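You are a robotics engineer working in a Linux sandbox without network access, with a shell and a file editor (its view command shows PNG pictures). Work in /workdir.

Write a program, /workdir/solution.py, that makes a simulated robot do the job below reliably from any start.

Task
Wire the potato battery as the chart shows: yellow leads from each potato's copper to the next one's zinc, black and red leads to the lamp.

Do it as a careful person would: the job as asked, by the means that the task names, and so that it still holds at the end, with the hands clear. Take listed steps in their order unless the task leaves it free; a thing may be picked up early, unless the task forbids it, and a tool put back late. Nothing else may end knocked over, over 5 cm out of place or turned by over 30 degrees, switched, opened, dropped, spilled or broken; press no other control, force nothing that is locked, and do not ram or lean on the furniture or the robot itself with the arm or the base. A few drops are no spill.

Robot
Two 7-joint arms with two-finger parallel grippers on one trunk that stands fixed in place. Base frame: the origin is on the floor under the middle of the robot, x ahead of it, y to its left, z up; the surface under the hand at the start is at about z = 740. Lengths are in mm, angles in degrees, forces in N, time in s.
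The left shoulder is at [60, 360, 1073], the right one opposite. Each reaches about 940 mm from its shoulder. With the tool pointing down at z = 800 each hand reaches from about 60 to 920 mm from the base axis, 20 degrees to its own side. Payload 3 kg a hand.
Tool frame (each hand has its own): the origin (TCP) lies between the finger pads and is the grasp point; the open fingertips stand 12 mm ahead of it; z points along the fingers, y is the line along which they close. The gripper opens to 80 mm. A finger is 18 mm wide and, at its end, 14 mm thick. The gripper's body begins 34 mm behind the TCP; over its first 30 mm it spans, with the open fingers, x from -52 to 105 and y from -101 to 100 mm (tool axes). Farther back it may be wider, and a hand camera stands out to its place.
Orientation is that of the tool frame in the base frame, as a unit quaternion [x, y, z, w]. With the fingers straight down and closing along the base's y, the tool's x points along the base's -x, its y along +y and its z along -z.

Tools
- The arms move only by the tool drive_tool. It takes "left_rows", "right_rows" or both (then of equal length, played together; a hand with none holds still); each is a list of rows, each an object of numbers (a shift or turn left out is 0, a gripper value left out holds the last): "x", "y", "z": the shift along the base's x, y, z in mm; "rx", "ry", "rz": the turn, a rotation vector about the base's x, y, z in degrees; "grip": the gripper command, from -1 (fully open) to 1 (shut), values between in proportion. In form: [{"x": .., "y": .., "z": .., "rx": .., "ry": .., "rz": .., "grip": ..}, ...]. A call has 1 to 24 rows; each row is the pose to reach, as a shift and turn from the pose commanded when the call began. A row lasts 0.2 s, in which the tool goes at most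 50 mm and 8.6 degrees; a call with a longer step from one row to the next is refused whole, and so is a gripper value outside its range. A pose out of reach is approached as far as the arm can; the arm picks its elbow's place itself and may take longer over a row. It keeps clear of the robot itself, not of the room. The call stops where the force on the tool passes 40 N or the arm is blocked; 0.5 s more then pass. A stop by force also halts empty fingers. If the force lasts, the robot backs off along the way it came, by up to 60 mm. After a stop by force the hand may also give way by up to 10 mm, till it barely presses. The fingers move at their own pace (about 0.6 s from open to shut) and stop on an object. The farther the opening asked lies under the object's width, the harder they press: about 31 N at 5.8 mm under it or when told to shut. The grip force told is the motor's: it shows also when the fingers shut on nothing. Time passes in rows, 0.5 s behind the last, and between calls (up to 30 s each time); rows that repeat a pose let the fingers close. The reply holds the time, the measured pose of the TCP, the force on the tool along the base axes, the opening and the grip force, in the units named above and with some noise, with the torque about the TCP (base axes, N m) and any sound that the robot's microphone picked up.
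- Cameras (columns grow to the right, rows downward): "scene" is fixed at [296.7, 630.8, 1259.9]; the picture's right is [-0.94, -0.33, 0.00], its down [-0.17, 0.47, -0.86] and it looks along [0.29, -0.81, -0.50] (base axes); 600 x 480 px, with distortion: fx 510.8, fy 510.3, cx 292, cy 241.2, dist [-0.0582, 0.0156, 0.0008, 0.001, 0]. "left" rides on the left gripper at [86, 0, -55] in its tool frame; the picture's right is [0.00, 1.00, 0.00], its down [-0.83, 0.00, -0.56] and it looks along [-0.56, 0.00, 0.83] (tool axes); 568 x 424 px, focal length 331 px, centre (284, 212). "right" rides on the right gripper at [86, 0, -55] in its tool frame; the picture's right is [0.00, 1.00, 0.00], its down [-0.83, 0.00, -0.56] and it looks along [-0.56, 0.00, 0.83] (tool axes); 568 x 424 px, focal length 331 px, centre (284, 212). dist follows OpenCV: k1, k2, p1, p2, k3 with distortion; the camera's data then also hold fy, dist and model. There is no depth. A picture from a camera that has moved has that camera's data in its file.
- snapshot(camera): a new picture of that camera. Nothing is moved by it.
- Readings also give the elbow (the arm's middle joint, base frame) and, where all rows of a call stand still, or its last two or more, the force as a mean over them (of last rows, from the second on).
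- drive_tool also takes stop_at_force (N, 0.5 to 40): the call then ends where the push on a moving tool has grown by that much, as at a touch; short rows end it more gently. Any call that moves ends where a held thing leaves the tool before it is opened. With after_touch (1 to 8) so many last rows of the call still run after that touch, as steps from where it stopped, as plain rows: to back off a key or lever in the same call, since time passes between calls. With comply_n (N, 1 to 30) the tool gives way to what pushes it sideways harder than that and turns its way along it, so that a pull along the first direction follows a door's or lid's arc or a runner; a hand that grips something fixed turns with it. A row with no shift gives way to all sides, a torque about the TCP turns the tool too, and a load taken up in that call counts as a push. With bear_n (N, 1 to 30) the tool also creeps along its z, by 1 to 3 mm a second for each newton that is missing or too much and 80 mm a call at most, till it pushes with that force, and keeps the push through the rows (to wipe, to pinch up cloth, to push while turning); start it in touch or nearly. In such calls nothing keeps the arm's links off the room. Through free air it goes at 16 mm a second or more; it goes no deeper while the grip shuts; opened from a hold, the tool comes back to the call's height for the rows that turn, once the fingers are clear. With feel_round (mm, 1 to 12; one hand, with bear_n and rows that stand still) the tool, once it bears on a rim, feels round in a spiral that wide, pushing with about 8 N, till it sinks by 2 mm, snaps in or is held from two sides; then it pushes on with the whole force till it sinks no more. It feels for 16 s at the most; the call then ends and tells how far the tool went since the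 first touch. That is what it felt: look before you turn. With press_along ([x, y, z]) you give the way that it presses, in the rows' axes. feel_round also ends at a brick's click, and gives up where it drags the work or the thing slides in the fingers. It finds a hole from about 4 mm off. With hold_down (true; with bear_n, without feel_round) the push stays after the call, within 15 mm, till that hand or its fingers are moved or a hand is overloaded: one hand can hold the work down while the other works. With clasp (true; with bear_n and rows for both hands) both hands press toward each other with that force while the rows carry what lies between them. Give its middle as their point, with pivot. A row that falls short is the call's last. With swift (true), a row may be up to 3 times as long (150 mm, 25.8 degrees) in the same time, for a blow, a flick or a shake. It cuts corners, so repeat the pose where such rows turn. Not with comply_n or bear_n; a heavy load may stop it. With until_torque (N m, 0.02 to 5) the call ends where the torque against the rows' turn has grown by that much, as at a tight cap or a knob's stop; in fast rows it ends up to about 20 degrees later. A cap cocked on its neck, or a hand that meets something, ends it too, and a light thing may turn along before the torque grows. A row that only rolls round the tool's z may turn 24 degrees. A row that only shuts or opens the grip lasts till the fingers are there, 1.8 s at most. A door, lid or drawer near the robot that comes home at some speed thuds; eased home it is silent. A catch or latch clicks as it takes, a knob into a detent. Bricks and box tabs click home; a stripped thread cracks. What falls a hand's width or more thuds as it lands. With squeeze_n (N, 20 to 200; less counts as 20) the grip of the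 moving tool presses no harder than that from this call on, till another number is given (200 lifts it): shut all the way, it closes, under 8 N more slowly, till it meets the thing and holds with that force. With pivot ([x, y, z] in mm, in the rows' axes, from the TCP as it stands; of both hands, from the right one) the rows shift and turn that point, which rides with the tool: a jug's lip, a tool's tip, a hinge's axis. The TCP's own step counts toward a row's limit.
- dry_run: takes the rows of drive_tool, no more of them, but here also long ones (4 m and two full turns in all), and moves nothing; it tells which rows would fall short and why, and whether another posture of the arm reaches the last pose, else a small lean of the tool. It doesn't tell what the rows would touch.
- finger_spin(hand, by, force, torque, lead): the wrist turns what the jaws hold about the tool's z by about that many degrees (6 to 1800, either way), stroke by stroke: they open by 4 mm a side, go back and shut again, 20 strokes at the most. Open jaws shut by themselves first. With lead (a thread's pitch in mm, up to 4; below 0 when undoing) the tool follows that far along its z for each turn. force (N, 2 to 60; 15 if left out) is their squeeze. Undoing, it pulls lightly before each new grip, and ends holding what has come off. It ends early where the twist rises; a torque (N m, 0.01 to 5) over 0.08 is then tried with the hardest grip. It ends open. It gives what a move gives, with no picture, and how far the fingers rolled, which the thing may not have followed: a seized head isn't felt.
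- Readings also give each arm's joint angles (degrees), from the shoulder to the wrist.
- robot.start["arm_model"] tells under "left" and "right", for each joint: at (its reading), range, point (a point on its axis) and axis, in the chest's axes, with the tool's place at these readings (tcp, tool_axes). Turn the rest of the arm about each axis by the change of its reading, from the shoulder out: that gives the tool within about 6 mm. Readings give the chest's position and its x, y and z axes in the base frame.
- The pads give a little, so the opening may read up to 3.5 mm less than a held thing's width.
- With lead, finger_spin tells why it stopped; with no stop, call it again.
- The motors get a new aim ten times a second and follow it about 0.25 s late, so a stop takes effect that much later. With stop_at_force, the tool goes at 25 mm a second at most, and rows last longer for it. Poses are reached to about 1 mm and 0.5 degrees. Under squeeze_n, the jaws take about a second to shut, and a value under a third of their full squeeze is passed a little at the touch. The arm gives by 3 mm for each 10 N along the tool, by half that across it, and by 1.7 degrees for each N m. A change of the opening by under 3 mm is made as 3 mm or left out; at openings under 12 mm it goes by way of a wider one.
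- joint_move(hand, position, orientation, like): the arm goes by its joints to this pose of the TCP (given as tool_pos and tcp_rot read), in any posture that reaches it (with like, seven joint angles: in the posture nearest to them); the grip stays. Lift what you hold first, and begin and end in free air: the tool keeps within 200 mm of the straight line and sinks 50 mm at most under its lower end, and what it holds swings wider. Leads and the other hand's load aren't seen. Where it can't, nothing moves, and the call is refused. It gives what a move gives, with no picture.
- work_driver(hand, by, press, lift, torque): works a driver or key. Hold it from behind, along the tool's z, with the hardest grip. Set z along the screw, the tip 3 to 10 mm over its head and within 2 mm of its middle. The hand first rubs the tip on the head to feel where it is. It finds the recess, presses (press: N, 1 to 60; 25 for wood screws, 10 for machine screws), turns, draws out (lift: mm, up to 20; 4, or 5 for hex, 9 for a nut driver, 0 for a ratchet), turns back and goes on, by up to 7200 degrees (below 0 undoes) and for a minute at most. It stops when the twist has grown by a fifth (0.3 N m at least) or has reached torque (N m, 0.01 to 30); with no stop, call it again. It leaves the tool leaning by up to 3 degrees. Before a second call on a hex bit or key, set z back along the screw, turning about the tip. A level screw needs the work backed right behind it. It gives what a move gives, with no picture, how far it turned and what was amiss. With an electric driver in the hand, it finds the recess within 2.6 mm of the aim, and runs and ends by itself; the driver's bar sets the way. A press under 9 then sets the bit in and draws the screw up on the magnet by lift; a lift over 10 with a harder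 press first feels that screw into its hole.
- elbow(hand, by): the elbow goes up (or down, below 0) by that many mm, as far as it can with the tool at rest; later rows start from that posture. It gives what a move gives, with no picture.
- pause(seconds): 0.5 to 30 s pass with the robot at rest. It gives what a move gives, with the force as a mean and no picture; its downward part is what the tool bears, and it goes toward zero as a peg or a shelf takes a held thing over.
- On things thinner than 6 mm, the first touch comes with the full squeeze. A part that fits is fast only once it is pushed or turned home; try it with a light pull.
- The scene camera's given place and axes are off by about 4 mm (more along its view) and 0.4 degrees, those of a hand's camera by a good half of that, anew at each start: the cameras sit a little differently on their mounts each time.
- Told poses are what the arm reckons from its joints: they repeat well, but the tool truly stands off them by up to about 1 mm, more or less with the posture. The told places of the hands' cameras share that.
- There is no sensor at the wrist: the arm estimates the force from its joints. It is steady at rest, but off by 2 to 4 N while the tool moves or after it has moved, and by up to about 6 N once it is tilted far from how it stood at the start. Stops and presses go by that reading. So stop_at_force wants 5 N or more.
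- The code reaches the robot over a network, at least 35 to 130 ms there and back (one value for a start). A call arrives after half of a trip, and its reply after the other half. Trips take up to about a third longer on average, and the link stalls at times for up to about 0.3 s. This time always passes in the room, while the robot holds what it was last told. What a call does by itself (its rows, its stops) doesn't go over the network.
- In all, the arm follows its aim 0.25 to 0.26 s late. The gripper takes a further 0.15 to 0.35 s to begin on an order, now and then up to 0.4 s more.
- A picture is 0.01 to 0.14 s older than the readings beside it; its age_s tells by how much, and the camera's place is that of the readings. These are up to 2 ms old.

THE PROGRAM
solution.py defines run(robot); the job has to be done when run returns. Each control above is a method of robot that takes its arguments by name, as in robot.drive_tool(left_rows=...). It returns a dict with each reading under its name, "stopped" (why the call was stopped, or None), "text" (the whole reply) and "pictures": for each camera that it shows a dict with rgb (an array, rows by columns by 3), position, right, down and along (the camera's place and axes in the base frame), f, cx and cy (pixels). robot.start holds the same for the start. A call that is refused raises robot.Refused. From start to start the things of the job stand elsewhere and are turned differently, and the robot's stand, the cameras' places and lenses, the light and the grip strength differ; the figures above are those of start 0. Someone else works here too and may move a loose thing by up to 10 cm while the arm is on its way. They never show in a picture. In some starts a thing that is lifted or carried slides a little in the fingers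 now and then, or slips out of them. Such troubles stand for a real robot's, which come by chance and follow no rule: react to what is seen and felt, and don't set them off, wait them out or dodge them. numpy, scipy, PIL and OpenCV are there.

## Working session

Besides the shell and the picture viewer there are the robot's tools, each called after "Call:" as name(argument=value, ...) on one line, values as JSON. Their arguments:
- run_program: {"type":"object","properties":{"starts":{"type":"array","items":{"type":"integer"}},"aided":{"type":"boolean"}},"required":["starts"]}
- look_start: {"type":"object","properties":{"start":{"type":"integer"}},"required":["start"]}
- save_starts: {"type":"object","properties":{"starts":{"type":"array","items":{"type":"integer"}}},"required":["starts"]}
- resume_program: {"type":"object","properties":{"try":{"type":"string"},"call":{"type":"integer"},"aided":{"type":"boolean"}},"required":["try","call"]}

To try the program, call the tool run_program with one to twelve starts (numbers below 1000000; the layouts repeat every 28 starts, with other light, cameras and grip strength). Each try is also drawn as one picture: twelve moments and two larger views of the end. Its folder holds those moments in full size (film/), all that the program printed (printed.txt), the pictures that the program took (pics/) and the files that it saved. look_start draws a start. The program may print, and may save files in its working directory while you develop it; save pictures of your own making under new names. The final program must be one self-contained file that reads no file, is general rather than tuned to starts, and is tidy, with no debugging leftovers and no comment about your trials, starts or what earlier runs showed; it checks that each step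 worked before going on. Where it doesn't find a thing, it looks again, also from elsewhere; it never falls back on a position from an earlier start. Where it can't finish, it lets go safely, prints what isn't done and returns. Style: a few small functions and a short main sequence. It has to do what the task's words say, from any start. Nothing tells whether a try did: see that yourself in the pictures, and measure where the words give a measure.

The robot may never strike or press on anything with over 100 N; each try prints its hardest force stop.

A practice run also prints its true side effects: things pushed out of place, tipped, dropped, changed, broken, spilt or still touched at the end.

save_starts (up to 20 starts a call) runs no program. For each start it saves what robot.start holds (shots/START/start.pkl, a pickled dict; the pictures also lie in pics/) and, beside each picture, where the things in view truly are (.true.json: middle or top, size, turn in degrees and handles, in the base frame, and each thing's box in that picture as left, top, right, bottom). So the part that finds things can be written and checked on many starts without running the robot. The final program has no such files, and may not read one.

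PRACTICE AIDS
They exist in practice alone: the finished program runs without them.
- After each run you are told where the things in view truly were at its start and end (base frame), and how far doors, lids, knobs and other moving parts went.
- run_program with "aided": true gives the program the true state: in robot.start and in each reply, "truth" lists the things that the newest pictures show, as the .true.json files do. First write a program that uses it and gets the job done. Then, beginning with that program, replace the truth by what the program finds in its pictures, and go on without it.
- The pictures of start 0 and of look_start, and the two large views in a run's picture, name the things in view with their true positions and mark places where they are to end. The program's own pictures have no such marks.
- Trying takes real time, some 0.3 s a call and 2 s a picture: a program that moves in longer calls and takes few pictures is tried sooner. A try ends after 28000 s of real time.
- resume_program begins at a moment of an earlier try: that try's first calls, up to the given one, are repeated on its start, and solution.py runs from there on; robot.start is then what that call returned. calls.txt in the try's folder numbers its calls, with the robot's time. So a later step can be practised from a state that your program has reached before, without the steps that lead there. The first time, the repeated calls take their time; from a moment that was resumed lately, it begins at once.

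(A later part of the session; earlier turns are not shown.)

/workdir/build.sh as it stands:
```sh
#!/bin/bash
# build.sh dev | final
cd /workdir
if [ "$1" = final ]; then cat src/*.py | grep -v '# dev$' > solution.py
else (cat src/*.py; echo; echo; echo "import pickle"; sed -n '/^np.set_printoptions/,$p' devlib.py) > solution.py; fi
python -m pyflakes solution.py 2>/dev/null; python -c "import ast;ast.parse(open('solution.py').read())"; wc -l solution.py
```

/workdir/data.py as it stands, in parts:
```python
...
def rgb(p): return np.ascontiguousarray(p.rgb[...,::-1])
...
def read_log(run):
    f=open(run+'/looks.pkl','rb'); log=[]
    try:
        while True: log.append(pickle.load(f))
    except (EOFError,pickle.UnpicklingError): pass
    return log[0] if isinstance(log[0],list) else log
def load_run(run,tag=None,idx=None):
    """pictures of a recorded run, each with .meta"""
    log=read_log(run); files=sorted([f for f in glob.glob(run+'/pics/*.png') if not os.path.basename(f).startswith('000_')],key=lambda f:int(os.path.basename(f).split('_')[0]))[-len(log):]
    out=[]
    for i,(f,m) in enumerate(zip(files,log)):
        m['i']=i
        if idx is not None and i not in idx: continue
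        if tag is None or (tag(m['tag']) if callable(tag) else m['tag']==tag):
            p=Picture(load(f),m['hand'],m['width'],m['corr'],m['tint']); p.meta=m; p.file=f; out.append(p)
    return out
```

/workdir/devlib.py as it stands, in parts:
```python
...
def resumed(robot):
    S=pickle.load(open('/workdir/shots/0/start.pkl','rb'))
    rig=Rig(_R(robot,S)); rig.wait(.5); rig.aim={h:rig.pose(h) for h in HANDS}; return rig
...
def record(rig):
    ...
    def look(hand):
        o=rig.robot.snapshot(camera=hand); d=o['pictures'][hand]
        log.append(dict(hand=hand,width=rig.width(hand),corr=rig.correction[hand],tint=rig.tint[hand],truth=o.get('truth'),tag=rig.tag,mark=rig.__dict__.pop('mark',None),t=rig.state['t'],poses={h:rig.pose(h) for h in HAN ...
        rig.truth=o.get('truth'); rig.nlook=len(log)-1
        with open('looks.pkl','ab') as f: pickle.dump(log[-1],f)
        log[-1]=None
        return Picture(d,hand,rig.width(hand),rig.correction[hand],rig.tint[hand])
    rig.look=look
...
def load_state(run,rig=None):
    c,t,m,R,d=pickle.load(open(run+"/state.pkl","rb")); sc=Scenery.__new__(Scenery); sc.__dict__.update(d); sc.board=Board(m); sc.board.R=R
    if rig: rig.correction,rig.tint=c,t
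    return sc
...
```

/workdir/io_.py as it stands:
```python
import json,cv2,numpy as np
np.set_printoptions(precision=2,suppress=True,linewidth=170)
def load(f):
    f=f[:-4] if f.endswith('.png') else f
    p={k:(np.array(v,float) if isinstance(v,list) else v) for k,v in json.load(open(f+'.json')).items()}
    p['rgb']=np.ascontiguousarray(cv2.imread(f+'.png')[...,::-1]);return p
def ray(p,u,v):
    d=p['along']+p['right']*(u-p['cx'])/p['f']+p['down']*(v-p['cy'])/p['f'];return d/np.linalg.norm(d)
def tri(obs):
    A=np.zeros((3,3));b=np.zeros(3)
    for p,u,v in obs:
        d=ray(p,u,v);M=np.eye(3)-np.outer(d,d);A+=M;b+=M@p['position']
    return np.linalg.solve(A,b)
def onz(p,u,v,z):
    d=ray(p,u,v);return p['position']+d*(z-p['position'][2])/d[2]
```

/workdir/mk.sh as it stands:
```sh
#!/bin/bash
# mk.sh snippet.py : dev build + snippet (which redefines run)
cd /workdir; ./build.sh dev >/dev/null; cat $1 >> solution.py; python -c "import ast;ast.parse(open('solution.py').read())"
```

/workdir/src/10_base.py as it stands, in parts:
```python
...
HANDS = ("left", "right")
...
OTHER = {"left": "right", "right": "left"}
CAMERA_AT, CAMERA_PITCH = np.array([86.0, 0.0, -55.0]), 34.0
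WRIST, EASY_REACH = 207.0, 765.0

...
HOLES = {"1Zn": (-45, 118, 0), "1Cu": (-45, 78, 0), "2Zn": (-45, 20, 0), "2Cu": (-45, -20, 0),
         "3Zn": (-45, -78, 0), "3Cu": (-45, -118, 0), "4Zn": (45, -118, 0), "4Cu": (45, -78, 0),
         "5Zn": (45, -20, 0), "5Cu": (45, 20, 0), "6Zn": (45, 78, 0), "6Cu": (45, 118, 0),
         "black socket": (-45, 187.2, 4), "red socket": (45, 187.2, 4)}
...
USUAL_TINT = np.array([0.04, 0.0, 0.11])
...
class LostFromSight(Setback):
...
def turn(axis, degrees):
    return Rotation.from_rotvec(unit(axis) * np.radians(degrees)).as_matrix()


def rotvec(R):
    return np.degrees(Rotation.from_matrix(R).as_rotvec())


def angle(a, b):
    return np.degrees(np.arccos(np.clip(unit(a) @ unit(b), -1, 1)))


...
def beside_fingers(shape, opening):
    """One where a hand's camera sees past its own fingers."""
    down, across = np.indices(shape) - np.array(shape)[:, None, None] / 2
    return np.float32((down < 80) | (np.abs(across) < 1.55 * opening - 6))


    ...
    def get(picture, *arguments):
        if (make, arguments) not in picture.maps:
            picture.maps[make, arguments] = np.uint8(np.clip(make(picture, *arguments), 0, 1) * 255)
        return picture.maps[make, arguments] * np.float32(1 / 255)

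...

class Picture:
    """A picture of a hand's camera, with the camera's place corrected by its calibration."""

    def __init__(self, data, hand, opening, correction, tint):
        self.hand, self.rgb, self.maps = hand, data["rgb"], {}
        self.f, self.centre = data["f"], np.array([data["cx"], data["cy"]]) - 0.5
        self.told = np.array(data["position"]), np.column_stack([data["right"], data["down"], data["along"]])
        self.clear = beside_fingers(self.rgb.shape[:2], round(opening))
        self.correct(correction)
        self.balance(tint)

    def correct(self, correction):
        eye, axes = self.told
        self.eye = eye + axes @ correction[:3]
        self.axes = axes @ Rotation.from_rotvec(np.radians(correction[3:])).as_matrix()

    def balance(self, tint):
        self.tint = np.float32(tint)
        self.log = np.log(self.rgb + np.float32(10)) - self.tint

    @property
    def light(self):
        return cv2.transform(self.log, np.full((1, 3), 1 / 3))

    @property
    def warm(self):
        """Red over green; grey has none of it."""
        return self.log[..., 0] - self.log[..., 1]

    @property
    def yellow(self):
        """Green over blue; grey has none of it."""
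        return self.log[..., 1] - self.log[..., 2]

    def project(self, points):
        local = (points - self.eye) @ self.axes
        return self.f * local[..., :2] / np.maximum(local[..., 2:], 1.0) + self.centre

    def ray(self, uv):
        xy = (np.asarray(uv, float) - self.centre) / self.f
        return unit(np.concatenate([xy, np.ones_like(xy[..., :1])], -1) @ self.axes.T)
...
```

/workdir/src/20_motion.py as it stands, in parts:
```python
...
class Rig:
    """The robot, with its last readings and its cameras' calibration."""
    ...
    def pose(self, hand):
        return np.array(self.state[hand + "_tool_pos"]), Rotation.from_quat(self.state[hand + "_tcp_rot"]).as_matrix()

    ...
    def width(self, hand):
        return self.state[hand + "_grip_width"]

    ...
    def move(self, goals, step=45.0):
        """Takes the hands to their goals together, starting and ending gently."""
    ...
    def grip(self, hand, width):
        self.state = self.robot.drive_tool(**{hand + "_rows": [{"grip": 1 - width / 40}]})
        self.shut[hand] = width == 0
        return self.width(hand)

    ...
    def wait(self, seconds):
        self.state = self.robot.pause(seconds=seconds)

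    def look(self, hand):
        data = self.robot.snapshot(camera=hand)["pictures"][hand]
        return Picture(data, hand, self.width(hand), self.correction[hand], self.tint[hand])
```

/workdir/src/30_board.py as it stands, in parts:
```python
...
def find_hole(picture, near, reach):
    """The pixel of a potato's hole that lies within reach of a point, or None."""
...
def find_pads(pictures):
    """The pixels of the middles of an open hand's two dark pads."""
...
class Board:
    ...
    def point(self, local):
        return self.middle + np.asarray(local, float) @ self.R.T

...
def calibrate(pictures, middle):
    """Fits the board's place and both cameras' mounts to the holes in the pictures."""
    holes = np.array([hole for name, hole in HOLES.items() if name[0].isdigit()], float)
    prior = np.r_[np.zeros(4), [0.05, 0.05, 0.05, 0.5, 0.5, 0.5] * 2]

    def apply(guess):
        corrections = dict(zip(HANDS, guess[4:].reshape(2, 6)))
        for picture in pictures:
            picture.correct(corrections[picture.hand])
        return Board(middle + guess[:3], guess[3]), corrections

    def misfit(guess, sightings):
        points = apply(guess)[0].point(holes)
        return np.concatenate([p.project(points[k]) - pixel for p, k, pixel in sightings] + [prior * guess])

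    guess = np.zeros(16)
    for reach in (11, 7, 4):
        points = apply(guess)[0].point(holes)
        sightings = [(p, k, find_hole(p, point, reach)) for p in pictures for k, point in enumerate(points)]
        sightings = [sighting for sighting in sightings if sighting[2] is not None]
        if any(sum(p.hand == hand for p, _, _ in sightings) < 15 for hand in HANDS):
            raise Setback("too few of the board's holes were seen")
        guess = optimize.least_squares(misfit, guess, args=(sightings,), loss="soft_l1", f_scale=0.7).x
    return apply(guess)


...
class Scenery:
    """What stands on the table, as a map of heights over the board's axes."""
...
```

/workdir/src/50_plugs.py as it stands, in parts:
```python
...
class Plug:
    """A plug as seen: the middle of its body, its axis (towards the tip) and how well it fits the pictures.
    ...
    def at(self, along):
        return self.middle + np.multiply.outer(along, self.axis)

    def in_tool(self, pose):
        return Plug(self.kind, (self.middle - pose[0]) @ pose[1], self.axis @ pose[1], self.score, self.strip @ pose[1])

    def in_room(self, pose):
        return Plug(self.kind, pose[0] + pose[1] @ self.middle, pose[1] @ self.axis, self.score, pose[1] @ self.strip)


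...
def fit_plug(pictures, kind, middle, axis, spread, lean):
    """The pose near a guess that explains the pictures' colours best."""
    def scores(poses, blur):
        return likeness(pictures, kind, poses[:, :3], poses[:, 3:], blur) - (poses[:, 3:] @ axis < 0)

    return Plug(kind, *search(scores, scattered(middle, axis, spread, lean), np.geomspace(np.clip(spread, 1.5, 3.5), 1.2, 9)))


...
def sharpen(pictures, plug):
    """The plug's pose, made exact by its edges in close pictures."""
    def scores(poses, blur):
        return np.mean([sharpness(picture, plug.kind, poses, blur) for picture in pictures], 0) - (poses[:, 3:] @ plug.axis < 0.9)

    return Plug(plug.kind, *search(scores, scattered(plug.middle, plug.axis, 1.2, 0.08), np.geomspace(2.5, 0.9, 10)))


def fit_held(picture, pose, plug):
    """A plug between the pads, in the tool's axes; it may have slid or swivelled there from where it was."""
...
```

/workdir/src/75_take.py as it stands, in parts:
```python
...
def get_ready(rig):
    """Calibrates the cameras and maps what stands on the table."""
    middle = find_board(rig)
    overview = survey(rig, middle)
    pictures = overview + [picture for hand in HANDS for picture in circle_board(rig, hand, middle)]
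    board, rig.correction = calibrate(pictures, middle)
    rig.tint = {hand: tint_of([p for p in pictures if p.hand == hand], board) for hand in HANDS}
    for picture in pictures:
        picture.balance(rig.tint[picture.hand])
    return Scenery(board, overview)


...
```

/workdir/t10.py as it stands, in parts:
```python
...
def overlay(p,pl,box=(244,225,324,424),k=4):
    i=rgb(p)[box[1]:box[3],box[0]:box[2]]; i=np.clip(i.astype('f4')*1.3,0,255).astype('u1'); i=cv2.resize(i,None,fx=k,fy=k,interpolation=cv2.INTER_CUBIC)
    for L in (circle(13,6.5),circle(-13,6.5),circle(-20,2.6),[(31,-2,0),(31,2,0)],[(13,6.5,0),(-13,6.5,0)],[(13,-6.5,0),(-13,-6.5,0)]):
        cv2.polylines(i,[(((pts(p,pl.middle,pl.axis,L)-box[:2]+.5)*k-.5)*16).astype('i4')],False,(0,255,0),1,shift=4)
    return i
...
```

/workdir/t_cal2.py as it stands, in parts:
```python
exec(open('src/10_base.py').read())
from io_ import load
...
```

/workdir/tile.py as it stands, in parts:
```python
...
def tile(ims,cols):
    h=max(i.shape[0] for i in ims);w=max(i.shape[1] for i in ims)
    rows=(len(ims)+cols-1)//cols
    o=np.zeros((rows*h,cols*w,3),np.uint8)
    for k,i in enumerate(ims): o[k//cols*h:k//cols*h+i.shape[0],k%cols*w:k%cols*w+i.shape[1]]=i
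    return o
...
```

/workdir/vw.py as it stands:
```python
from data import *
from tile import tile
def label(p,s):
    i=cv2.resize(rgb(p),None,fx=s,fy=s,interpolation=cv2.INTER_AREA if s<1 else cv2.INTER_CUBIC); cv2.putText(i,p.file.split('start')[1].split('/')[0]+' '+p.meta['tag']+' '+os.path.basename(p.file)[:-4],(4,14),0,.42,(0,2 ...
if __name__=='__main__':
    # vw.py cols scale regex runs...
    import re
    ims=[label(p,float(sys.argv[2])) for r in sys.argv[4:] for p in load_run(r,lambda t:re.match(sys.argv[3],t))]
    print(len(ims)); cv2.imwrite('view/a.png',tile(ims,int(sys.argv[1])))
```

```bash
cd /workdir && cat > t18.py <<'E'
from data import *
for s in (8,3):
  P=load_run('runs/021_start%d'%s,idx=set(range(0,100)))
  for h in HANDS:
    o=[]
    for p in P:
        if p.hand==h:
            pos,R=p.meta['poses'][h]; o.append(np.r_[p.meta['i'],(p.told[0]-pos)@R-CAMERA_AT, R[2,2]])
    o=np.array(o); print(s,h); print(o[::3].T.round(1))
for s in range(0,28,4):
  S=pickle.load(open('/workdir/shots/%d/start.pkl'%s,'rb'))
  print([((np.array(S['pictures'][h]['position'])-S[h+'_tool_pos'])@Rotation.from_quat(S[h+'_tcp_rot']).as_matrix()-CAMERA_AT).round(1) for h in HANDS])
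E
python t18.py
```

```text
8 left
[[ 0.   6.  14.  20.  25.  33.  41.  47.  54.  65.  72.  82.  86.  93.  97. ]
 [-1.2 -0.4 -0.5  0.  -0.9  0.1 -0.   0.1 -0.5 -1.2 -1.3  0.  -1.8 -0.2 -0.1]
 [ 0.9  0.2  0.5 -0.4 -0.3  0.3  0.2 -0.2  0.1  0.2  0.4 -0.   0.2 -0.5 -0. ]
 [ 1.9  1.5  1.6  1.6  1.5  1.6  1.4  1.3  1.2  0.9  1.   1.4  0.1  1.5  1.4]
 [-0.9 -1.  -0.9 -1.  -0.9 -1.  -0.9 -1.  -1.  -0.6 -0.6 -1.  -0.6 -1.  -1. ]]
8 right
[[ 1.   7.  11.  17.  22.  30.  34.  39.  44.  50.  57.  60.  63.  69.  73.  76.  79.  88.  96. ]
 [ 0.6  1.   1.   0.6  0.6 -1.3  1.   0.9  1.1  1.1 -0.9 -1.  -0.2 -0.7 -0.7 -0.5 -0.8 -1.3  0.7]
 [ 1.1  0.9  0.9  1.3  1.  -0.7  1.2  1.3  1.2  1.3  1.5  1.3  1.1  1.   1.4  1.1  1.2  1.5  0.9]
 [ 0.9  0.4  0.8  0.6  0.5 -0.2  0.6  0.3  0.8  0.5  1.4  1.8  1.4  1.7  1.6  1.3  1.8  1.4  0.2]
 [-0.9 -1.  -0.9 -1.  -1.  -0.9 -1.  -1.  -0.9 -1.  -0.  -0.   0.3 -0.8 -0.   0.   0.1 -0.8 -1. ]]
3 left
[[ 0.   6.  14.  20.  25.  33.  41.  47.  54.  67.  70.  73.  79.  83.  86.  89.  99. ]
 [-0.1 -0.5 -0.5  0.1 -1.4 -0.3 -0.3 -0.2  0.2  0.6  0.8  0.3 -0.1  0.4  0.5  0.4  0.2]
 [-0.   0.   0.1  0.2 -0.2 -0.4 -0.2  0.1  0.5 -0.5 -0.4 -0.1 -0.2 -0.7 -0.5 -0.3 -0.3]
 [ 1.2  1.2  1.5  1.1  1.   0.9  1.2  1.4  0.9  0.4  1.   0.1  1.   0.3  0.5  0.3  1.3]
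 [-0.9 -1.  -0.9 -1.  -0.9 -1.  -0.9 -1.  -1.  -0.   0.   0.3 -0.8  0.  -0.   0.3 -0.8]]
3 right
[[ 1.   7.  11.  17.  22.  30.  34.  39.  44.  50.  57.  60.  63.  66.  77.  91.  95. ]
 [ 1.   0.9  0.9  1.1  1.2 -1.4  1.1  1.   1.4  1.  -0.5 -0.5 -0.4 -1.1  0.3 -0.7 -0.3]
 [-0.  -0.1  0.2  0.6 -0.2  0.6  0.   0.2 -0.6  0.2  0.9  1.5  1.4  1.2 -1.4  1.4 -1.3]
 [ 0.9  0.6  0.8  0.8  0.2 -0.5  0.9  0.5  0.8  0.4  0.3  0.4  0.4  0.7  0.4  0.1  0.6]
 [-0.9 -1.  -0.9 -1.  -1.  -0.9 -1.  -1.  -0.9 -1.   0.  -0.  -0.   0.  -0.6 -1.  -0.6]]
[array([-0.9,  0. ,  1.4]), array([-1.8, -0.8,  0.1])]
[array([-0.3,  0. ,  1.2]), array([0.5, 0.9, 0.2])]
[array([-0.2,  0.2,  1.6]), array([0.9, 1.5, 0.3])]
[array([-0.4, -0.4,  1.1]), array([ 0.1, -0.7,  0.4])]
[array([-0.2,  0.4,  1.2]), array([0.1, 1.6, 0.1])]
[array([-0.6, -0.3,  1.1]), array([-0.4, -1.6,  0.3])]
[array([-0.1,  0.3,  1.5]), array([-0.3,  1.1,  0.4])]
```

```bash
cd /workdir && cat > t19.py <<'E'
from data import *
A0=turn(Y,-34.17)@np.column_stack([Y,-X,Z])
holes=np.array([h for n,h in HOLES.items() if n[0].isdigit()],float)
PADS=np.array([[0.7,-45,2],[0.7,45,2]])
for s in (1,3,6,7,8,10):
    r='runs/021_start%d'%s; P=load_run(r,'ready')[2:]; m=load_state(r).board.middle
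    for mode in 'AB':
        for p in P:
            if mode=='B': pos,R=p.meta['poses'][p.hand]; p.told=(pos+R@CAMERA_AT,R@A0)
        b,c=calibrate(P,m)
        e=[]
        for p in P:
            for h in b.point(holes):
                px=find_hole(p,h,4)
                if px is not None: e.append(p.project(h)-px)
        pe=[]
        for h in HANDS:
            Q=[p for p in P if p.hand==h]; p=Q[0]; R=p.told[1]@A0.T; pos=p.told[0]-R@CAMERA_AT
            pe+=list((p.project(pos+PADS@R.T)-find_pads(Q)).ravel())
        print(s,mode,b.middle.round(1),round(rotvec(b.R)[2],2),'px %.2f'%np.mean(np.linalg.norm(e,axis=1)),np.round(pe,1))
E
python t19.py
```

```text
1 A [ 555.1 -171.   786.9] 0.04 px 0.42 [-0.2  2.8  0.4  2.4 -1.1  1.   1.   1.7]
1 B [ 555.  -171.9  787.7] -0.01 px 0.46 [-0.7 -2.4 -0.1 -2.5  0.5  0.3  0.6  0.5]
3 A [ 653.7 -221.6  787.1] 0.03 px 0.28 [ 2.1 -1.2 -2.3 -0.9 -1.5  0.3  1.3  0.8]
3 B [ 655.  -221.9  787.6] 0.11 px 0.63 [ 1.  -1.9 -2.4 -1.1 -2.4 -0.9 -1.2 -0.1]
6 A [ 604.3 -221.7  787.7] -0.07 px 0.69 [ 3.5 -4.  -0.4 -5.5  0.8 -1.7  0.8 -1.7]
6 B [ 605.  -221.5  787.9] -0.01 px 0.48 [ 1.  -3.  -0.1 -3.9 -0.6 -1.9 -0.4 -1.8]
7 A [ 504.5 -172.5  787.7] -0.09 px 0.41 [ 3.6 -1.9  1.  -2.8  0.1 -0.7  0.7 -0.8]
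7 B [ 505.  -172.   787.7] -0.02 px 0.36 [-0.7 -0.7  1.  -0.5 -1.1 -0.4  0.3 -0. ]
8 A [ 554.7 -121.   786.3] -0.07 px 0.64 [ 2.   1.7  2.5 -0.1 -1.1  4.1  4.7  3.7]
8 B [ 555.5 -121.8  787.2] 0.0 px 0.40 [ 0.6 -0.1  2.4 -1.2 -1.2  2.2  2.5  2. ]
10 A [ 603.6 -121.4  787.2] -0.08 px 0.71 [ 1.1  1.5  1.1  0.5 -0.   1.8  3.1  2.2]
10 B [ 604.7 -121.8  788.3] -0.05 px 0.64 [-1.2 -0.4 -1.  -1.   1.7 -3.1  2.5 -2.9]
```

```bash
cd /workdir && sed -i "s/for mode in 'AB':/for mode in 'CB':/; s/            if mode=='B': /            if mode=='C': pos,R=p.meta['poses'][p.hand]; p.told=(pos+p.told[1]@A0.T@CAMERA_AT,p.told[1]); d.append(rotvec(p.told[1]@A0.T@R.T))\n&/; s/^    for mode/    d=[]\n&/; s/np.round(pe,1))/np.round(pe,1),np.std(d,0))/" t19.py && python t19.py
cat > d1.py <<'E'

def run(robot):
    rig=resumed(robot); h='left'
    p,R=rig.aim[h]
    for by,M in (([0,100,100],np.eye(3)),([0,135,0],np.eye(3)),([0,45,0],np.eye(3)),([0,-100,0],turn(Z,40)),([5,0,0],np.eye(3))):
        rig.move({h:(rig.aim[h][0]+by,M@rig.aim[h][1])}); a=rig.pose(h); d=rig.robot.snapshot(camera=h); c0=np.array(d['pictures'][h]['position']); o=[]
        for k in range(3):
            rig.wait(.5); b=rig.pose(h); o+=[b[0]-a[0],rotvec(b[1]@a[1].T)]
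        c1=np.array(rig.robot.snapshot(camera=h)['pictures'][h]['position'])
        print(*o[::2],o[-1],'cam',c1-c0,'aim',b[0]-rig.aim[h][0],d['pictures'][h].get('age_s'))
    print(rig.state['left_tcp_rot'],d['pictures'][h]['along'],list(d),list(d['pictures'][h]))
E
./mk.sh d1.py
```

```text
1 C [ 555.  -172.1  787.7] 0.01 px 0.33 [-0.4 -2.2  0.3 -2.8  0.5 -0.4  0.9 -0.2] [0.06 0.06 0.05]
1 B [ 555.  -171.9  787.7] -0.01 px 0.46 [-0.7 -2.4 -0.1 -2.5  0.5  0.3  0.6  0.5] [0.06 0.06 0.05]
3 C [ 654.8 -221.7  788.1] 0.1 px 0.54 [ 0.5 -1.6 -3.4 -0.4 -2.2 -1.4 -1.8 -0.5] [0.06 0.05 0.05]
3 B [ 655.  -221.9  787.6] 0.11 px 0.63 [ 1.  -1.9 -2.4 -1.1 -2.4 -0.9 -1.2 -0.1] [0.06 0.05 0.05]
6 C [ 605.2 -221.5  787.8] -0.04 px 0.39 [ 0.5 -3.3 -0.5 -4.3 -0.1 -2.5 -0.4 -2.4] [0.06 0.06 0.05]
6 B [ 605.  -221.5  787.9] -0.01 px 0.48 [ 1.  -3.  -0.1 -3.9 -0.6 -1.9 -0.4 -1.8] [0.06 0.06 0.05]
7 C [ 505.3 -172.   787.3] -0.02 px 0.22 [-0.6 -0.2  2.1 -0.4 -1.3 -0.3  1.  -0. ] [0.09 0.05 0.05]
7 B [ 505.  -172.   787.7] -0.02 px 0.36 [-0.7 -0.7  1.  -0.5 -1.1 -0.4  0.3 -0. ] [0.09 0.05 0.05]
8 C [ 555.4 -121.6  787.1] -0.0 px 0.39 [ 0.6  0.2  2.7 -0.9 -1.6  1.6  2.4  1.5] [0.05 0.05 0.05]
8 B [ 555.5 -121.8  787.2] 0.0 px 0.40 [ 0.6 -0.1  2.4 -1.2 -1.2  2.2  2.5  2. ] [0.05 0.05 0.05]
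10 C [ 604.5 -121.5  788.4] -0.01 px 0.60 [-0.1 -0.6 -0.2 -1.1  2.  -3.4  2.6 -2.8] [0.07 0.06 0.05]
10 B [ 604.7 -121.8  788.3] -0.05 px 0.64 [-1.2 -0.4 -1.  -1.   1.7 -3.1  2.5 -2.9] [0.07 0.06 0.05]
```

Call:
resume_program(try="021_start1", call=20)

```text
start 1: the program ran to its end; ended at 42 s after 31 calls; force stops 0; side effects: none; picture: runs/023_start1/film.png
truly, at the start (base frame, mm): black lead middle [423.0, 71.0, 745.0]; black lamp plug middle [419.0, -84.0, 746.0], turned -19.0 degrees; zinc nail plug middle [405.0, 164.0, 747.0], turned -161.0 degrees; red lead middle [552.0, 102.0, 765.0]; red lamp plug middle [687.0, 98.0, 746.0], turned 29.0 degrees; copper strip plug middle [407.0, 88.0, 748.0], turned 93.0 degrees; yellow lead middle [569.0, 132.0, 759.0]; copper strip plug middle [675.0, 174.0, 747.0], turned 137.0 degrees; zinc nail plug middle [459.0, 68.0, 748.0], turned -76.0 degrees; yellow lead middle [409.0, -419.0, 760.0]; copper strip plug middle [422.0, -455.0, 747.0], turned -92.0 degrees; zinc nail plug middle [390.0, -350.0, 746.0], turned -67.0 degrees; yellow lead middle [400.0, -199.0, 755.0]; copper strip plug middle [402.0, -223.0, 746.0], turned -143.0 degrees; zinc nail plug middle [400.0, -141.0, 746.0], turned 117.0 degrees; yellow lead middle [567.0, -327.0, 764.0]
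truly, at the end (base frame, mm): black lead middle [423.0, 71.0, 745.0]; black lamp plug middle [419.0, -84.0, 746.0], turned -19.0 degrees; zinc nail plug middle [405.0, 164.0, 747.0], turned -161.0 degrees; red lead middle [552.0, 102.0, 765.0]; red lamp plug middle [687.0, 98.0, 746.0], turned 29.0 degrees; copper strip plug middle [407.0, 88.0, 748.0], turned 93.0 degrees; yellow lead middle [569.0, 132.0, 759.0]; copper strip plug middle [675.0, 174.0, 747.0], turned 137.0 degrees; zinc nail plug middle [459.0, 68.0, 748.0], turned -76.0 degrees; yellow lead middle [409.0, -419.0, 760.0]; copper strip plug middle [422.0, -455.0, 747.0], turned -92.0 degrees; zinc nail plug middle [390.0, -350.0, 746.0], turned -67.0 degrees; yellow lead middle [400.0, -199.0, 755.0]; copper strip plug middle [402.0, -223.0, 746.0], turned -143.0 degrees; zinc nail plug middle [400.0, -141.0, 746.0], turned 117.0 degrees; yellow lead middle [567.0, -327.0, 764.0]
[ 0.   0.2 -0.1] [0.  0.2 0. ] [0.  0.1 0. ] [ 0.11  0.11 -0.02] cam [-0.1 -0.1  0.2] aim [ 0.  -0.3  0. ] 0.046
[ 0.  -0.1  0.2] [ 0.  -0.1  0.1] [ 0.  -0.1  0.1] [0. 0. 0.] cam [0.  0.  0.1] aim [ 1.3 -0.7 -1. ] 0.051
[ 0.  -0.3  0.1] [ 0.  -0.3  0. ] [ 0.  -0.3  0.1] [ 0.23 -0.   -0.04] cam [ 0.  -0.4  0. ] aim [ 1.4 -1.2 -0.8] 0.031
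[ 0.  -0.1  0. ] [ 0.  -0.1  0. ] [ 0.  -0.1  0. ] [0. 0. 0.] cam [ 0.  -0.1  0. ] aim [ 0.8  0.1 -1. ] 0.035
[ 0.   0.1 -0.2] [ 0.   0.1 -0.2] [ 0.   0.1 -0.2] [-0.11 -0.04  0.02] cam [-0.1  0.1  0. ] aim [ 0.8 -0.1 -0.9] 0.029
[-0.337, 0.927, -0.056, -0.156] [ 0.2   0.17 -0.97] ['stopped', 'text', 'taken', 'pictures'] ['position', 'right', 'down', 'along', 'f', 'cx', 'cy', 'age_s', 'rgb']
```

```bash
cd /workdir && python - <<'E'
def sub(f,a,b,n=1):
    s=open(f).read(); assert a in s,(f,a); open(f,'w').write(s.replace(a,b,n))
f='src/10_base.py'
s=open(f).read(); i=s.index('class Picture'); j=s.index('    def project')
s=s[:i]+'''class Picture:
    """A picture of a hand's camera, placed by the hand's pose and the camera's calibration."""

    def __init__(self, data, hand, pose, opening, correction, tint):
        self.hand, self.pose, self.tint, self.rgb, self.maps = hand, pose, tint, data["rgb"], {}
        self.f, self.centre = data["f"], np.array([data["cx"], data["cy"]]) - 0.5
        self.told = np.column_stack([data["right"], data["down"], data["along"]])
        self.clear = beside_fingers(self.rgb.shape[:2], round(opening))
        self.correct(correction)

    def correct(self, correction):
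        self.eye = self.pose[0] + self.pose[1] @ CAMERA_AT + self.told @ correction[:3]
        self.axes = self.told @ Rotation.from_rotvec(np.radians(correction[3:])).as_matrix()

    @property
    def log(self):
        return logarithm(self, tuple(self.tint))

    @property
    def light(self):
        return cv2.transform(self.log, np.full((1, 3), 1 / 3))

    @property
    def warm(self):
        """Red over green; grey has none of it."""
        return self.log[..., 0] - self.log[..., 1]

    @property
    def yellow(self):
        """Green over blue; grey has none of it."""
        return self.log[..., 1] - self.log[..., 2]

'''+s[j:]
s=s.replace('''class Picture:''','''@functools.lru_cache(maxsize=7)
def logarithm(picture, tint):
    """A picture's colours on a logarithmic scale, without the camera's cast."""
    return cv2.LUT(picture.rgb, np.float32(np.log(np.arange(256.0) + 10)[:, None, None] - tint))


class Picture:''')
open(f,'w').write(s)
sub('src/20_motion.py',"Picture(data, hand, self.width(hand)","Picture(data, hand, self.pose(hand), self.width(hand)")
sub('src/75_take.py',"picture.balance(rig.tint[picture.hand])","picture.tint = rig.tint[picture.hand]")
sub('devlib.py',"Picture(d,hand,rig.width(hand)","Picture(d,hand,rig.pose(hand),rig.width(hand)")
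sub('data.py',"Picture(load(f),m['hand'],m['width'],m['corr'],m['tint']); p.meta=m","Picture(load(f),m['hand'],m['poses'][m['hand']],m['width'],cal[0][m['hand']] if cal else m['corr'],cal[1][m['hand']] if cal else m['tint']); p.meta=m")
sub('data.py',"    out=[]\n","    out=[]; cal=pickle.load(open(run+'/state.pkl','rb')) if os.path.exists(run+'/state.pkl') else None\n")
f='src/30_board.py'
sub(f,'''    def apply(guess):''','''    views = [[picture for picture in pictures if picture.hand == hand] for hand in HANDS]
    pads = [(own[0], own[0].pose[0] + PADS @ own[0].pose[1].T, find_pads(own)) for own in views]

    def apply(guess):''')
sub(f,"prior = np.r_[np.zeros(4), [0.05, 0.05, 0.05, 0.5, 0.5, 0.5] * 2]\n\n","prior = np.r_[np.zeros(4), [0.05, 0.05, 0.05, 0.5, 0.5, 0.5] * 2]\n")
sub(f,"        return np.concatenate([p.project(points[k]) - pixel for p, k, pixel in sightings] + [prior * guess])",
"        errors = [p.project(points[k]) - pixel for p, k, pixel in sightings] + [(p.project(at) - pixels).ravel() for p, at, pixels in pads] * PW\n        return np.concatenate(errors + [prior * guess])")
sub(f,"to the holes in the pictures","to the holes and the fingers' pads in the pictures")
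sub('src/10_base.py',"WRIST, EASY","PADS, PW = np.array([[0.7, -45.0, 2.0], [0.7, 45.0, 2.0]]), 0\nWRIST, EASY")
E
cat > t19.py <<'E'
from data import *
import devlib
rows=[];ims=[]
for r in sorted(glob.glob('runs/02[01]_start*')):
    P=load_run(r,'ready')[2:]; m=load_state(r).board.middle
    for p in P: p.tint=USUAL_TINT
    t=time.time(); b,c=calibrate(P,m)
    for h in HANDS:
        Q=[p for p in P if p.hand==h]; p=Q[0]; pos,R=p.pose; px=find_pads(Q); rows.append(((p.eye-pos)@R,R.T@p.axes,px))
    print(r[5:],(b.middle-[5,-22,787.7]+25)%50-25,round(time.time()-t,1),end=' | ')
def res(x,n=None):
    P=np.array([[x[0],-x[1],x[2]],[x[0],x[1],x[2]]]); o=[]
    for e,A,px in rows: l=(P-e)@A; o.append((330.7*l[:,:2]/l[:,2:]+[283.5,211.5]-px).ravel())
    return np.concatenate(o)
print()
for f in (lambda x:res(x),lambda x:res([x[0],45,x[2]])):
    x=optimize.least_squares(f,[0,45,2],loss='soft_l1').x; e=f(x).reshape(-1,4); print(x,e.mean(0),e.std(0))
print(e.T.round(1))
E
python t19.py
```

```text
020_start0 [-0.3  -0.33  0.17] 1.0 | 020_start20 [ 0.5   0.15 -0.2 ] 1.0 | 021_start1 [-0.06 -0.19 -0.07] 0.9 | 021_start10 [-0.69  0.59  0.78] 1.0 | 021_start11 [ 0.42  0.06 -0.18] 1.0 | 021_start12 [-0.26  0.16  0.2 ] 1.0 | 021_start2 [-0.76  0.29 -0.27] 0.9 | 021_start3 [-0.33  0.33  0.57] 1.0 | 021_start4 [ 0.18  0.65 -0.44] 1.0 | 021_start5 [ 0.21  0.04 -0.7 ] 0.9 | 021_start6 [0.27 0.53 0.06] 0.9 | 021_start7 [ 0.39  0.05 -0.49] 1.0 | 021_start8 [ 0.42  0.44 -0.63] 0.9 | 021_start9 [0.03 0.03 0.01] 0.9 | 
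[-4.99 47.7   5.54] [-0.23 -0.11 -0.47 -0.1 ] [1.46 1.2  1.49 1.42]
[ 0.1  45.04  2.18] [-0.16 -0.09 -0.55 -0.08] [1.53 1.29 1.48 1.52]
[[ 0.9  1.9 -1.2 -0.1  0.2  1.3  1.3  3.1 -0.6 -1.3  3.4 -0.6 -1.8 -1.8  0.9 -1.1 -1.5 -0.7 -4.  -0.4  0.6  0.2 -1.5 -0.4  0.7 -1.2 -0.4 -0.2]
 [-0.3  0.9  0.8  2.  -1.8 -0.7 -0.1 -2.6 -0.9 -0.6 -1.5 -1.2  1.6  1.4 -0.3 -0.8 -0.2  1.3  1.4  0.5 -2.6 -2.   0.   0.3  1.4  1.9  0.2 -0.7]
 [ 0.6  0.2  0.4  0.9 -0.8 -0.  -0.5  1.9 -0.4 -1.7 -0.2 -3.2 -2.7 -2.1 -4.5 -2.5 -0.1  0.2 -1.5  0.9 -1.7 -1.8 -0.2  0.5  1.4  1.1 -0.5  0.9]
 [ 0.1  0.8  0.1  1.9 -2.2 -0.7 -0.5 -2.5 -0.8 -0.6 -2.2 -0.7  2.4  1.9  0.8 -0.3  0.1  1.5  1.8  0.5 -3.9 -2.3 -1.2  0.6 -0.2  2.   0.4  0.8]]
```

```bash
cd /workdir && sed -i 's/^PADS, PW = .*/PADS = np.array([[0.0, -45.0, 2.0], [0.0, 45.0, 2.0]])/' src/10_base.py && sed -i 's/ in pads\] \* PW/ in pads] * 4/' src/30_board.py && cat > recal.py <<'E'
from data import *
# recal.py runs... : redo the calibration of recorded runs with the present code
for r in sys.argv[1:]:
    P=load_run(r,'ready'); sc=load_state(r); tints=pickle.load(open(r+'/state.pkl','rb'))[1]
    for p in P: p.tint=USUAL_TINT
    b,c=calibrate(P[2:],sc.board.middle)
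    for p in P: p.tint=tints[p.hand]
    sc=Scenery(b,P[2:23])
    pickle.dump((c,tints,b.middle,b.R,{k:v for k,v in sc.__dict__.items() if k!="board"}),open(r+"/state.pkl","wb"))
    print(r[5:],(b.middle-[5,-22,787.7]+25)%50-25,end=' | ')
E
python recal.py runs/02[01]_start*
cat t10.py
```

```text
020_start0 [-0.33 -0.33  0.03] | 020_start20 [0.45 0.17 0.2 ] | 021_start1 [-0.06 -0.17 -0.3 ] | 021_start10 [-0.69  0.55  0.38] | 021_start11 [ 0.44  0.06 -0.11] | 021_start12 [-0.18  0.16 -0.38] | 021_start2 [-0.75  0.31 -0.27] | 021_start3 [-0.33  0.4   0.02] | 021_start4 [ 0.16  0.67 -0.07] | 021_start5 [ 0.13  0.05 -0.25] | 021_start6 [ 0.34  0.56 -0.45] | 021_start7 [ 0.36  0.07 -0.13] | 021_start8 [ 0.44  0.46 -0.09] | 021_start9 [0.02 0.04 0.22] | from vw import *
def edge_table(BF=13,BB=12.6,SL=21.5,TP=31):
    """rows: point (along, across, rim) and outward normal; rim>0 is the side that shows beyond the tip's end"""
    rows=[]
    for s in np.linspace(-10,11,6):
        for a in (-1,1): rows.append((s,a*6.5,0,0,a,0))
    for t in np.radians([20,40,60,80,100,120,140,160]):
        c,s=np.cos(t),np.sin(t)
        rows.append((BF,6.5*c,6.5*s,.72*s,c,.72*s))
        rows.append((-BB,6.4*c,-6.4*s,-.72*s,c,-.72*s))
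    return np.array(rows)
def pts(p,mid,ax,local):
    view=mid-p.eye; across=unit(np.cross(ax,view)); rim=np.cross(across,ax)*-np.sign(ax@view)
    return p.project(mid+np.asarray(local,float)@np.array([ax,across,rim]))
def circle(s,r): t=np.linspace(0,2*np.pi,40); return np.c_[np.full(40,s),r*np.cos(t),r*np.sin(t)]
def overlay(p,pl,box=(244,225,324,424),k=4):
    i=rgb(p)[box[1]:box[3],box[0]:box[2]]; i=np.clip(i.astype('f4')*1.3,0,255).astype('u1'); i=cv2.resize(i,None,fx=k,fy=k,interpolation=cv2.INTER_CUBIC)
    for L in (circle(13,6.5),circle(-13,6.5),circle(-20,2.6),[(31,-2,0),(31,2,0)],[(13,6.5,0),(-13,6.5,0)],[(13,-6.5,0),(-13,-6.5,0)]):
        cv2.polylines(i,[(((pts(p,pl.middle,pl.axis,L)-box[:2]+.5)*k-.5)*16).astype('i4')],False,(0,255,0),1,shift=4)
    return i
if __name__=='__main__':
  ims=[]
  for r,n in (('0','235'),('20','220'),('7','221'),('0','474'),('0','195'),('7','157')):
    p=[p for p in load_run('runs/018_start'+r,lambda t:t.startswith('lead')) if os.path.basename(p.file).startswith(n)][0]; p.clear[:]=1
    pos,R=p.meta['poses'][p.hand]; T=min([t for t in p.meta['truth'] if 'plug' in t['name']],key=lambda t:np.linalg.norm(t['centre']-pos)); kind=T['name'].split()[0]
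    ax=R[:,2] if p.hand=='right' else R[:,0]
    pl=fit_plug([p],kind,T['centre']-5.5*ax,ax,1.5,.1); print(r,n,round(pl.score,2),(pl.at(5.5)-pos)@R,(T['centre']-pos)@R,round(angle(pl.axis,-Z),1),T['tilt'])
    ims.append(overlay(p,pl))
  cv2.imwrite('view/a.png',tile(ims,6))
```

```bash
cd /workdir && cat > ho.py <<'E'
from t10 import *
def handovers(prefix='021'):
    """groups of pictures round each hand-over"""
    for r in sorted(glob.glob('runs/%s_start*'%prefix)):
        log=read_log(r); marks=[m.get('mark') for m in log]; notes=open(r+'/notes.txt').read().split('\n')
        for i,m in enumerate(marks):
            if m and m[0]=='giver' and i+8<len(log) and marks[i+4] and marks[i+4][0]=='after':
                j=i+9; seat=[l for l in notes if 'SEATED' in l and int(l.split()[1][1:])>i]
                hand=marks[i+4][1]; own=[]
                while j<len(log) and not(marks[j] and marks[j][0]=='giver') and log[j]['tag']==log[i]['tag'] and len(own)<2:
                    if marks[j]==('own',hand): own.append(j)
                    j+=1
                P={p.meta['i']:p for p in load_run(r,idx=set(range(i,i+9))|set(own))}
                def tr(p,h):
                    pos,R=p.meta['poses'][h]; T=[t for t in p.meta['truth'] or [] if 'plug' in t['name'] and np.linalg.norm(t['centre']-pos)<28]
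                    return T and dict(T[0],c=(T[0]['centre']-pos)@R,R=R)
                ts=[t for k in [i+4,i+5,i+6,i+7,i+8]+own[:1] if (t:=tr(P[k],hand))]; tg=[t for k in range(i,i+4) if (t:=tr(P[k],OTHER[hand]))]
                warm=P[i+8].warm[335:350,278:290].mean(); ye=P[i+8].yellow[335:350,278:290].mean(); li=P[i+8].light[335:350,278:290].mean()
                kind=ts[0]['name'].split()[0] if ts else ('copper' if ye>.3 else 'red' if warm>.4 else 'zinc' if li>4.2 else 'black')
                yield dict(name=r.split('start')[1]+'#%d'%i,hand=hand,kind=kind,giver=P[i],before=[P[k] for k in range(i+1,i+4)],after=[P[k] for k in range(i+4,i+8)],own=[P[k] for k in [i+8]+own],ts=ts,tg=tg)
def err(pl,ts):
    if not ts: return np.full(4,np.nan)
    return np.r_[pl.at(5.5)-np.mean([t['c'] for t in ts],0),np.mean([angle(t['R']@pl.axis,-Z)-t['tilt'] for t in ts if t['tilt']>20] or [np.nan])]
def crop(p,pl,k=4,r=(36,50)):
    u,v=p.project(pl.at(5)).astype(int); u=np.clip(u,r[0],568-r[0]); v=np.clip(v,r[1],424-r[1]); return overlay(p,pl,(u-r[0],v-r[1],u+r[0],v+r[1]),k)
def stat(name,E): E=np.array(E); print(name,len(E),'mean',np.nanmean(E,0),'sd',np.nanstd(E,0),'max',np.nanmax(np.abs(E),0))
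E
cat > t20.py <<'E'
from ho import *
E={k:[] for k in('before','after','rough','own')}; ims=[]
for h in handovers():
    hand=h['hand']; gp=h['giver'].pose; rp=h['own'][0].pose
    g=Plug(h['kind'],np.array([-13.5,0,0]),X).in_room(gp); b=sharpen(h['before'],fit_plug(h['before'],g.kind,g.middle,g.axis,3.,.15))
    rp=h['after'][0].meta['poses'][hand]; n=Plug(h['kind'],np.array([0,0,9.]),Z); g=n.in_room(rp); ro=fit_plug(h['after'],g.kind,g.middle,g.axis,3.,.15); a=sharpen(h['after'],ro)
    o=fit_held(h['own'][0],h['own'][0].pose,n)
    E['before'].append(err(b.in_tool(gp),h['tg'])); E['after'].append(err(a.in_tool(rp),h['ts'])); E['rough'].append(err(ro.in_tool(rp),h['ts'])); E['own'].append(err(o,h['ts']))
    print(h['name'],h['kind'][:3],*[E[k][-1].round(1) for k in ('before','after','own')],round(b.score,2),round(a.score,2))
    if len(ims)<24: ims+=[crop(p,b,2) for p in h['before'][::2]]+[crop(p,a,2) for p in h['after']]
for k in E: stat(k,E[k])
cv2.imwrite('view/a.png',tile(ims,6))
E
time python t20.py 2>&1 | grep -v Warn
```

```text
1#64 red [-0.2  0.2 -0.5  1. ] [ 0.   0.1 -0.3  0.7] [-0.1 -0.4 -0.4 -0.3] 0.7 0.63
1#138 cop [-1.   0.3 -0.9 -0.3] [-1.1 -0.1 -0.8 -1. ] [-1.4 -0.4  0.1 -1. ] 0.62 0.63
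1#209 red [ 0.5 -0.   0.2 -0.3] [-1.1 -0.3 -0.3 -1.3] [-2.6 -0.3  2.2  6.3] 0.63 0.64
10#67 cop [-0.8  0.6 -0.8 -0.4] [-0.4  1.  -2.  -0.8] [-0.5  0.8 -0.3 -1. ] 0.68 0.65
10#90 red [-0.8  0.4 -0.3 -0.1] [ 1.6  0.6 -2.2 -4.4] [-0.4  0.5  0.2  0.1] 0.65 0.62
10#160 bla [ 0.1  0.6 -0.3  0.4] [ 0.5  0.7 -1.7 -0.7] [-1.9  0.1  1.1  1.5] 0.62 0.59
10#179 zin [ 0.2  1.  -0.2  1. ] [ 0.5 -0.  -1.5 -3.4] [-2.6  0.6  1.7  3.5] 0.61 0.55
11#70 zin [nan nan nan nan] [nan nan nan nan] [nan nan nan nan] 0.56 0.53
11#92 cop [nan nan nan nan] [nan nan nan nan] [nan nan nan nan] 0.65 0.64
11#135 zin [-1.5  0.  -2.3  1.7] [ 0.4  0.5  0.1 -0.4] [-1.6  0.2  0.8  3.4] 0.55 0.56
11#163 cop [ 0.5  0.4 -0.5  1. ] [ 0.  -0.1 -0.5 -1. ] [-0.1 -0.3  0.4  0. ] 0.67 0.64
12#64 zin [nan nan nan nan] [nan nan nan nan] [nan nan nan nan] 0.65 0.62
12#86 cop [nan nan nan nan] [nan nan nan nan] [nan nan nan nan] 0.63 0.69
2#64 cop [-1.4  0.4 -0.6  0.9] [ 0.1  0.1 -0.9 -1.1] [-1.4  0.2  0.2 -0.8] 0.61 0.66
2#88 zin [0.6 0.9 0.7 0.6] [ 0.1 -0.5  1.3  8.1] [ 0.4  0.3 -0.5 -0.2] 0.61 0.48
2#131 zin [1.9 0.8 1.3 0.7] [-0.1 -0.8 -0.6 -1.8] [ 0.4 -0.  -0.3 -0.3] 0.6 0.65
2#153 cop [0.4 2.3 0.5 0.7] [ 0.   0.3 -0.3 -1.2] [ 0.2  0.8 -0.3 -0.7] 0.61 0.68
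3#74 red [0.1 0.4 0.  0.3] [ 0.1 -0.9  0.7 -2.4] [ 0.1 -0.2 -0.2  0.2] 0.69 0.59
3#94 cop [-1.2  0.1 -1.   0.4] [-0.4 -0.6 -0.  -1.1] [-0.1  0.1 -0.2  0.6] 0.72 0.61
3#140 zin [ 0.4  0.6  0.1 -0.1] [-0.5 -0.5 -0.4 -2.5] [-0.4  0.1  0.1 11. ] 0.53 0.52
3#161 bla [-0.1  0.3  0.1  0.8] [-0.6 -1.  -0.9 -1.5] [ 0.1  0.5 -0.5 -0.1] 0.69 0.58
4#67 cop [nan nan nan nan] [nan nan nan nan] [nan nan nan nan] 0.62 0.64
4#86 zin [nan nan nan nan] [nan nan nan nan] [nan nan nan nan] 0.53 0.59
5#93 zin [ 0.2 -0.8 -0.5  1.1] [-0.6  1.2 -0.1 -0.7] [ 0.5  0.4 -0.9  2.2] 0.58 0.55
5#138 zin [ 0.6 -0.1  0.1  1.3] [ 0.8  0.2  0.  -0.7] [-1.   0.1  0.3  2.4] 0.6 0.57
5#167 cop [0.1 0.1 0.  0.2] [ 0.7  0.8 -0.3 -1.4] [-0.4 -0.   0.1 -0.5] 0.63 0.63
5#228 zin [-0.5 -0.7 -0.8 -0.3] [nan nan nan nan] [nan nan nan nan] 0.61 0.56
6#64 cop [nan nan nan nan] [nan nan nan nan] [nan nan nan nan] 0.63 0.63
6#93 zin [nan nan nan nan] [nan nan nan nan] [nan nan nan nan] 0.54 0.61
6#136 zin [ 0.6 -0.5 -0.  -0.1] [-0.8  0.8 -0.1 -1. ] [ 0.   0.3  0.4 10.7] 0.57 0.56
6#160 cop [ 0.1 -0.2 -0.4  0.7] [-0.6  0.4 -0.4  0.3] [-0.4 -0.2  0.2  0.4] 0.62 0.62
7#67 cop [ 0.2 -0.8  0.   0.3] [ 0.3 -0.2 -0.4 -2.1] [ 0.1 -0.8 -0.7 -1.6] 0.69 0.69
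7#86 red [ 0.9 -0.2  0.1  0.4] [ 0.7  0.   0.4 -0.7] [ 0.4 -0.7 -0.3 -0. ] 0.67 0.67
7#129 zin [0.1 0.1 0.3 0.8] [ 1.2  0.2  0.  -1.2] [ 1.1 -0.2 -1.1 -1.3] 0.61 0.63
7#148 bla [0.6 0.4 0.4 0.6] [-0.5  0.3 -0.3 -0.9] [ 0.2 -0.4  0.2  0.6] 0.64 0.62
8#64 red [-1.5 -0.5 -0.   0.5] [-0.1  0.  -0.9  0.5] [-2.  -0.5  0.3  3.2] 0.72 0.6
8#83 cop [-0.9 -1.2 -0.3 -0.4] [ 1.   0.3 -1.3 -3.2] [-0.4 -0.4 -0.3  0.6] 0.71 0.6
8#126 bla [-0.9 -0.8 -0.6  0.4] [ 1.9 -0.3  0.1 -1.2] [-0.8 -0.7 -0.2  1.4] 0.68 0.58
8#145 zin [-0.8 -1.2  0.5  0.6] [ 1.4  0.1  0.3 -3.3] [-0.5 -0.3 -0.2  0.6] 0.69 0.57
9#64 zin [-0.7  0.1 -1.   0.9] [ 0.8 -0.5  0.5 -1.2] [-1.4  0.1  0.1  3. ] 0.68 0.56
9#87 cop [-1.4  0.6 -1.   0.5] [-0.1  0.  -1.1 -1. ] [ 0.3  0.4 -1.2  0.4] 0.66 0.66
before 41 mean [-0.18  0.11 -0.23  0.48] sd [0.81 0.69 0.64 0.51] max [1.85 2.33 2.3  1.68]
after 41 mean [ 0.17  0.06 -0.43 -1.04] sd [0.74 0.52 0.75 1.97] max [1.95 1.19 2.16 8.08]
rough 41 mean [ 0.27  0.1  -0.61  3.45] sd [0.83 0.54 1.27 5.99] max [ 2.62  1.2   5.25 33.75]
own 41 mean [-0.5  -0.01  0.03  1.38] sd [0.91 0.43 0.69 2.96] max [ 2.62  0.82  2.21 10.97]
real	0m16.005s
user	0m15.810s
sys	0m0.120s
```

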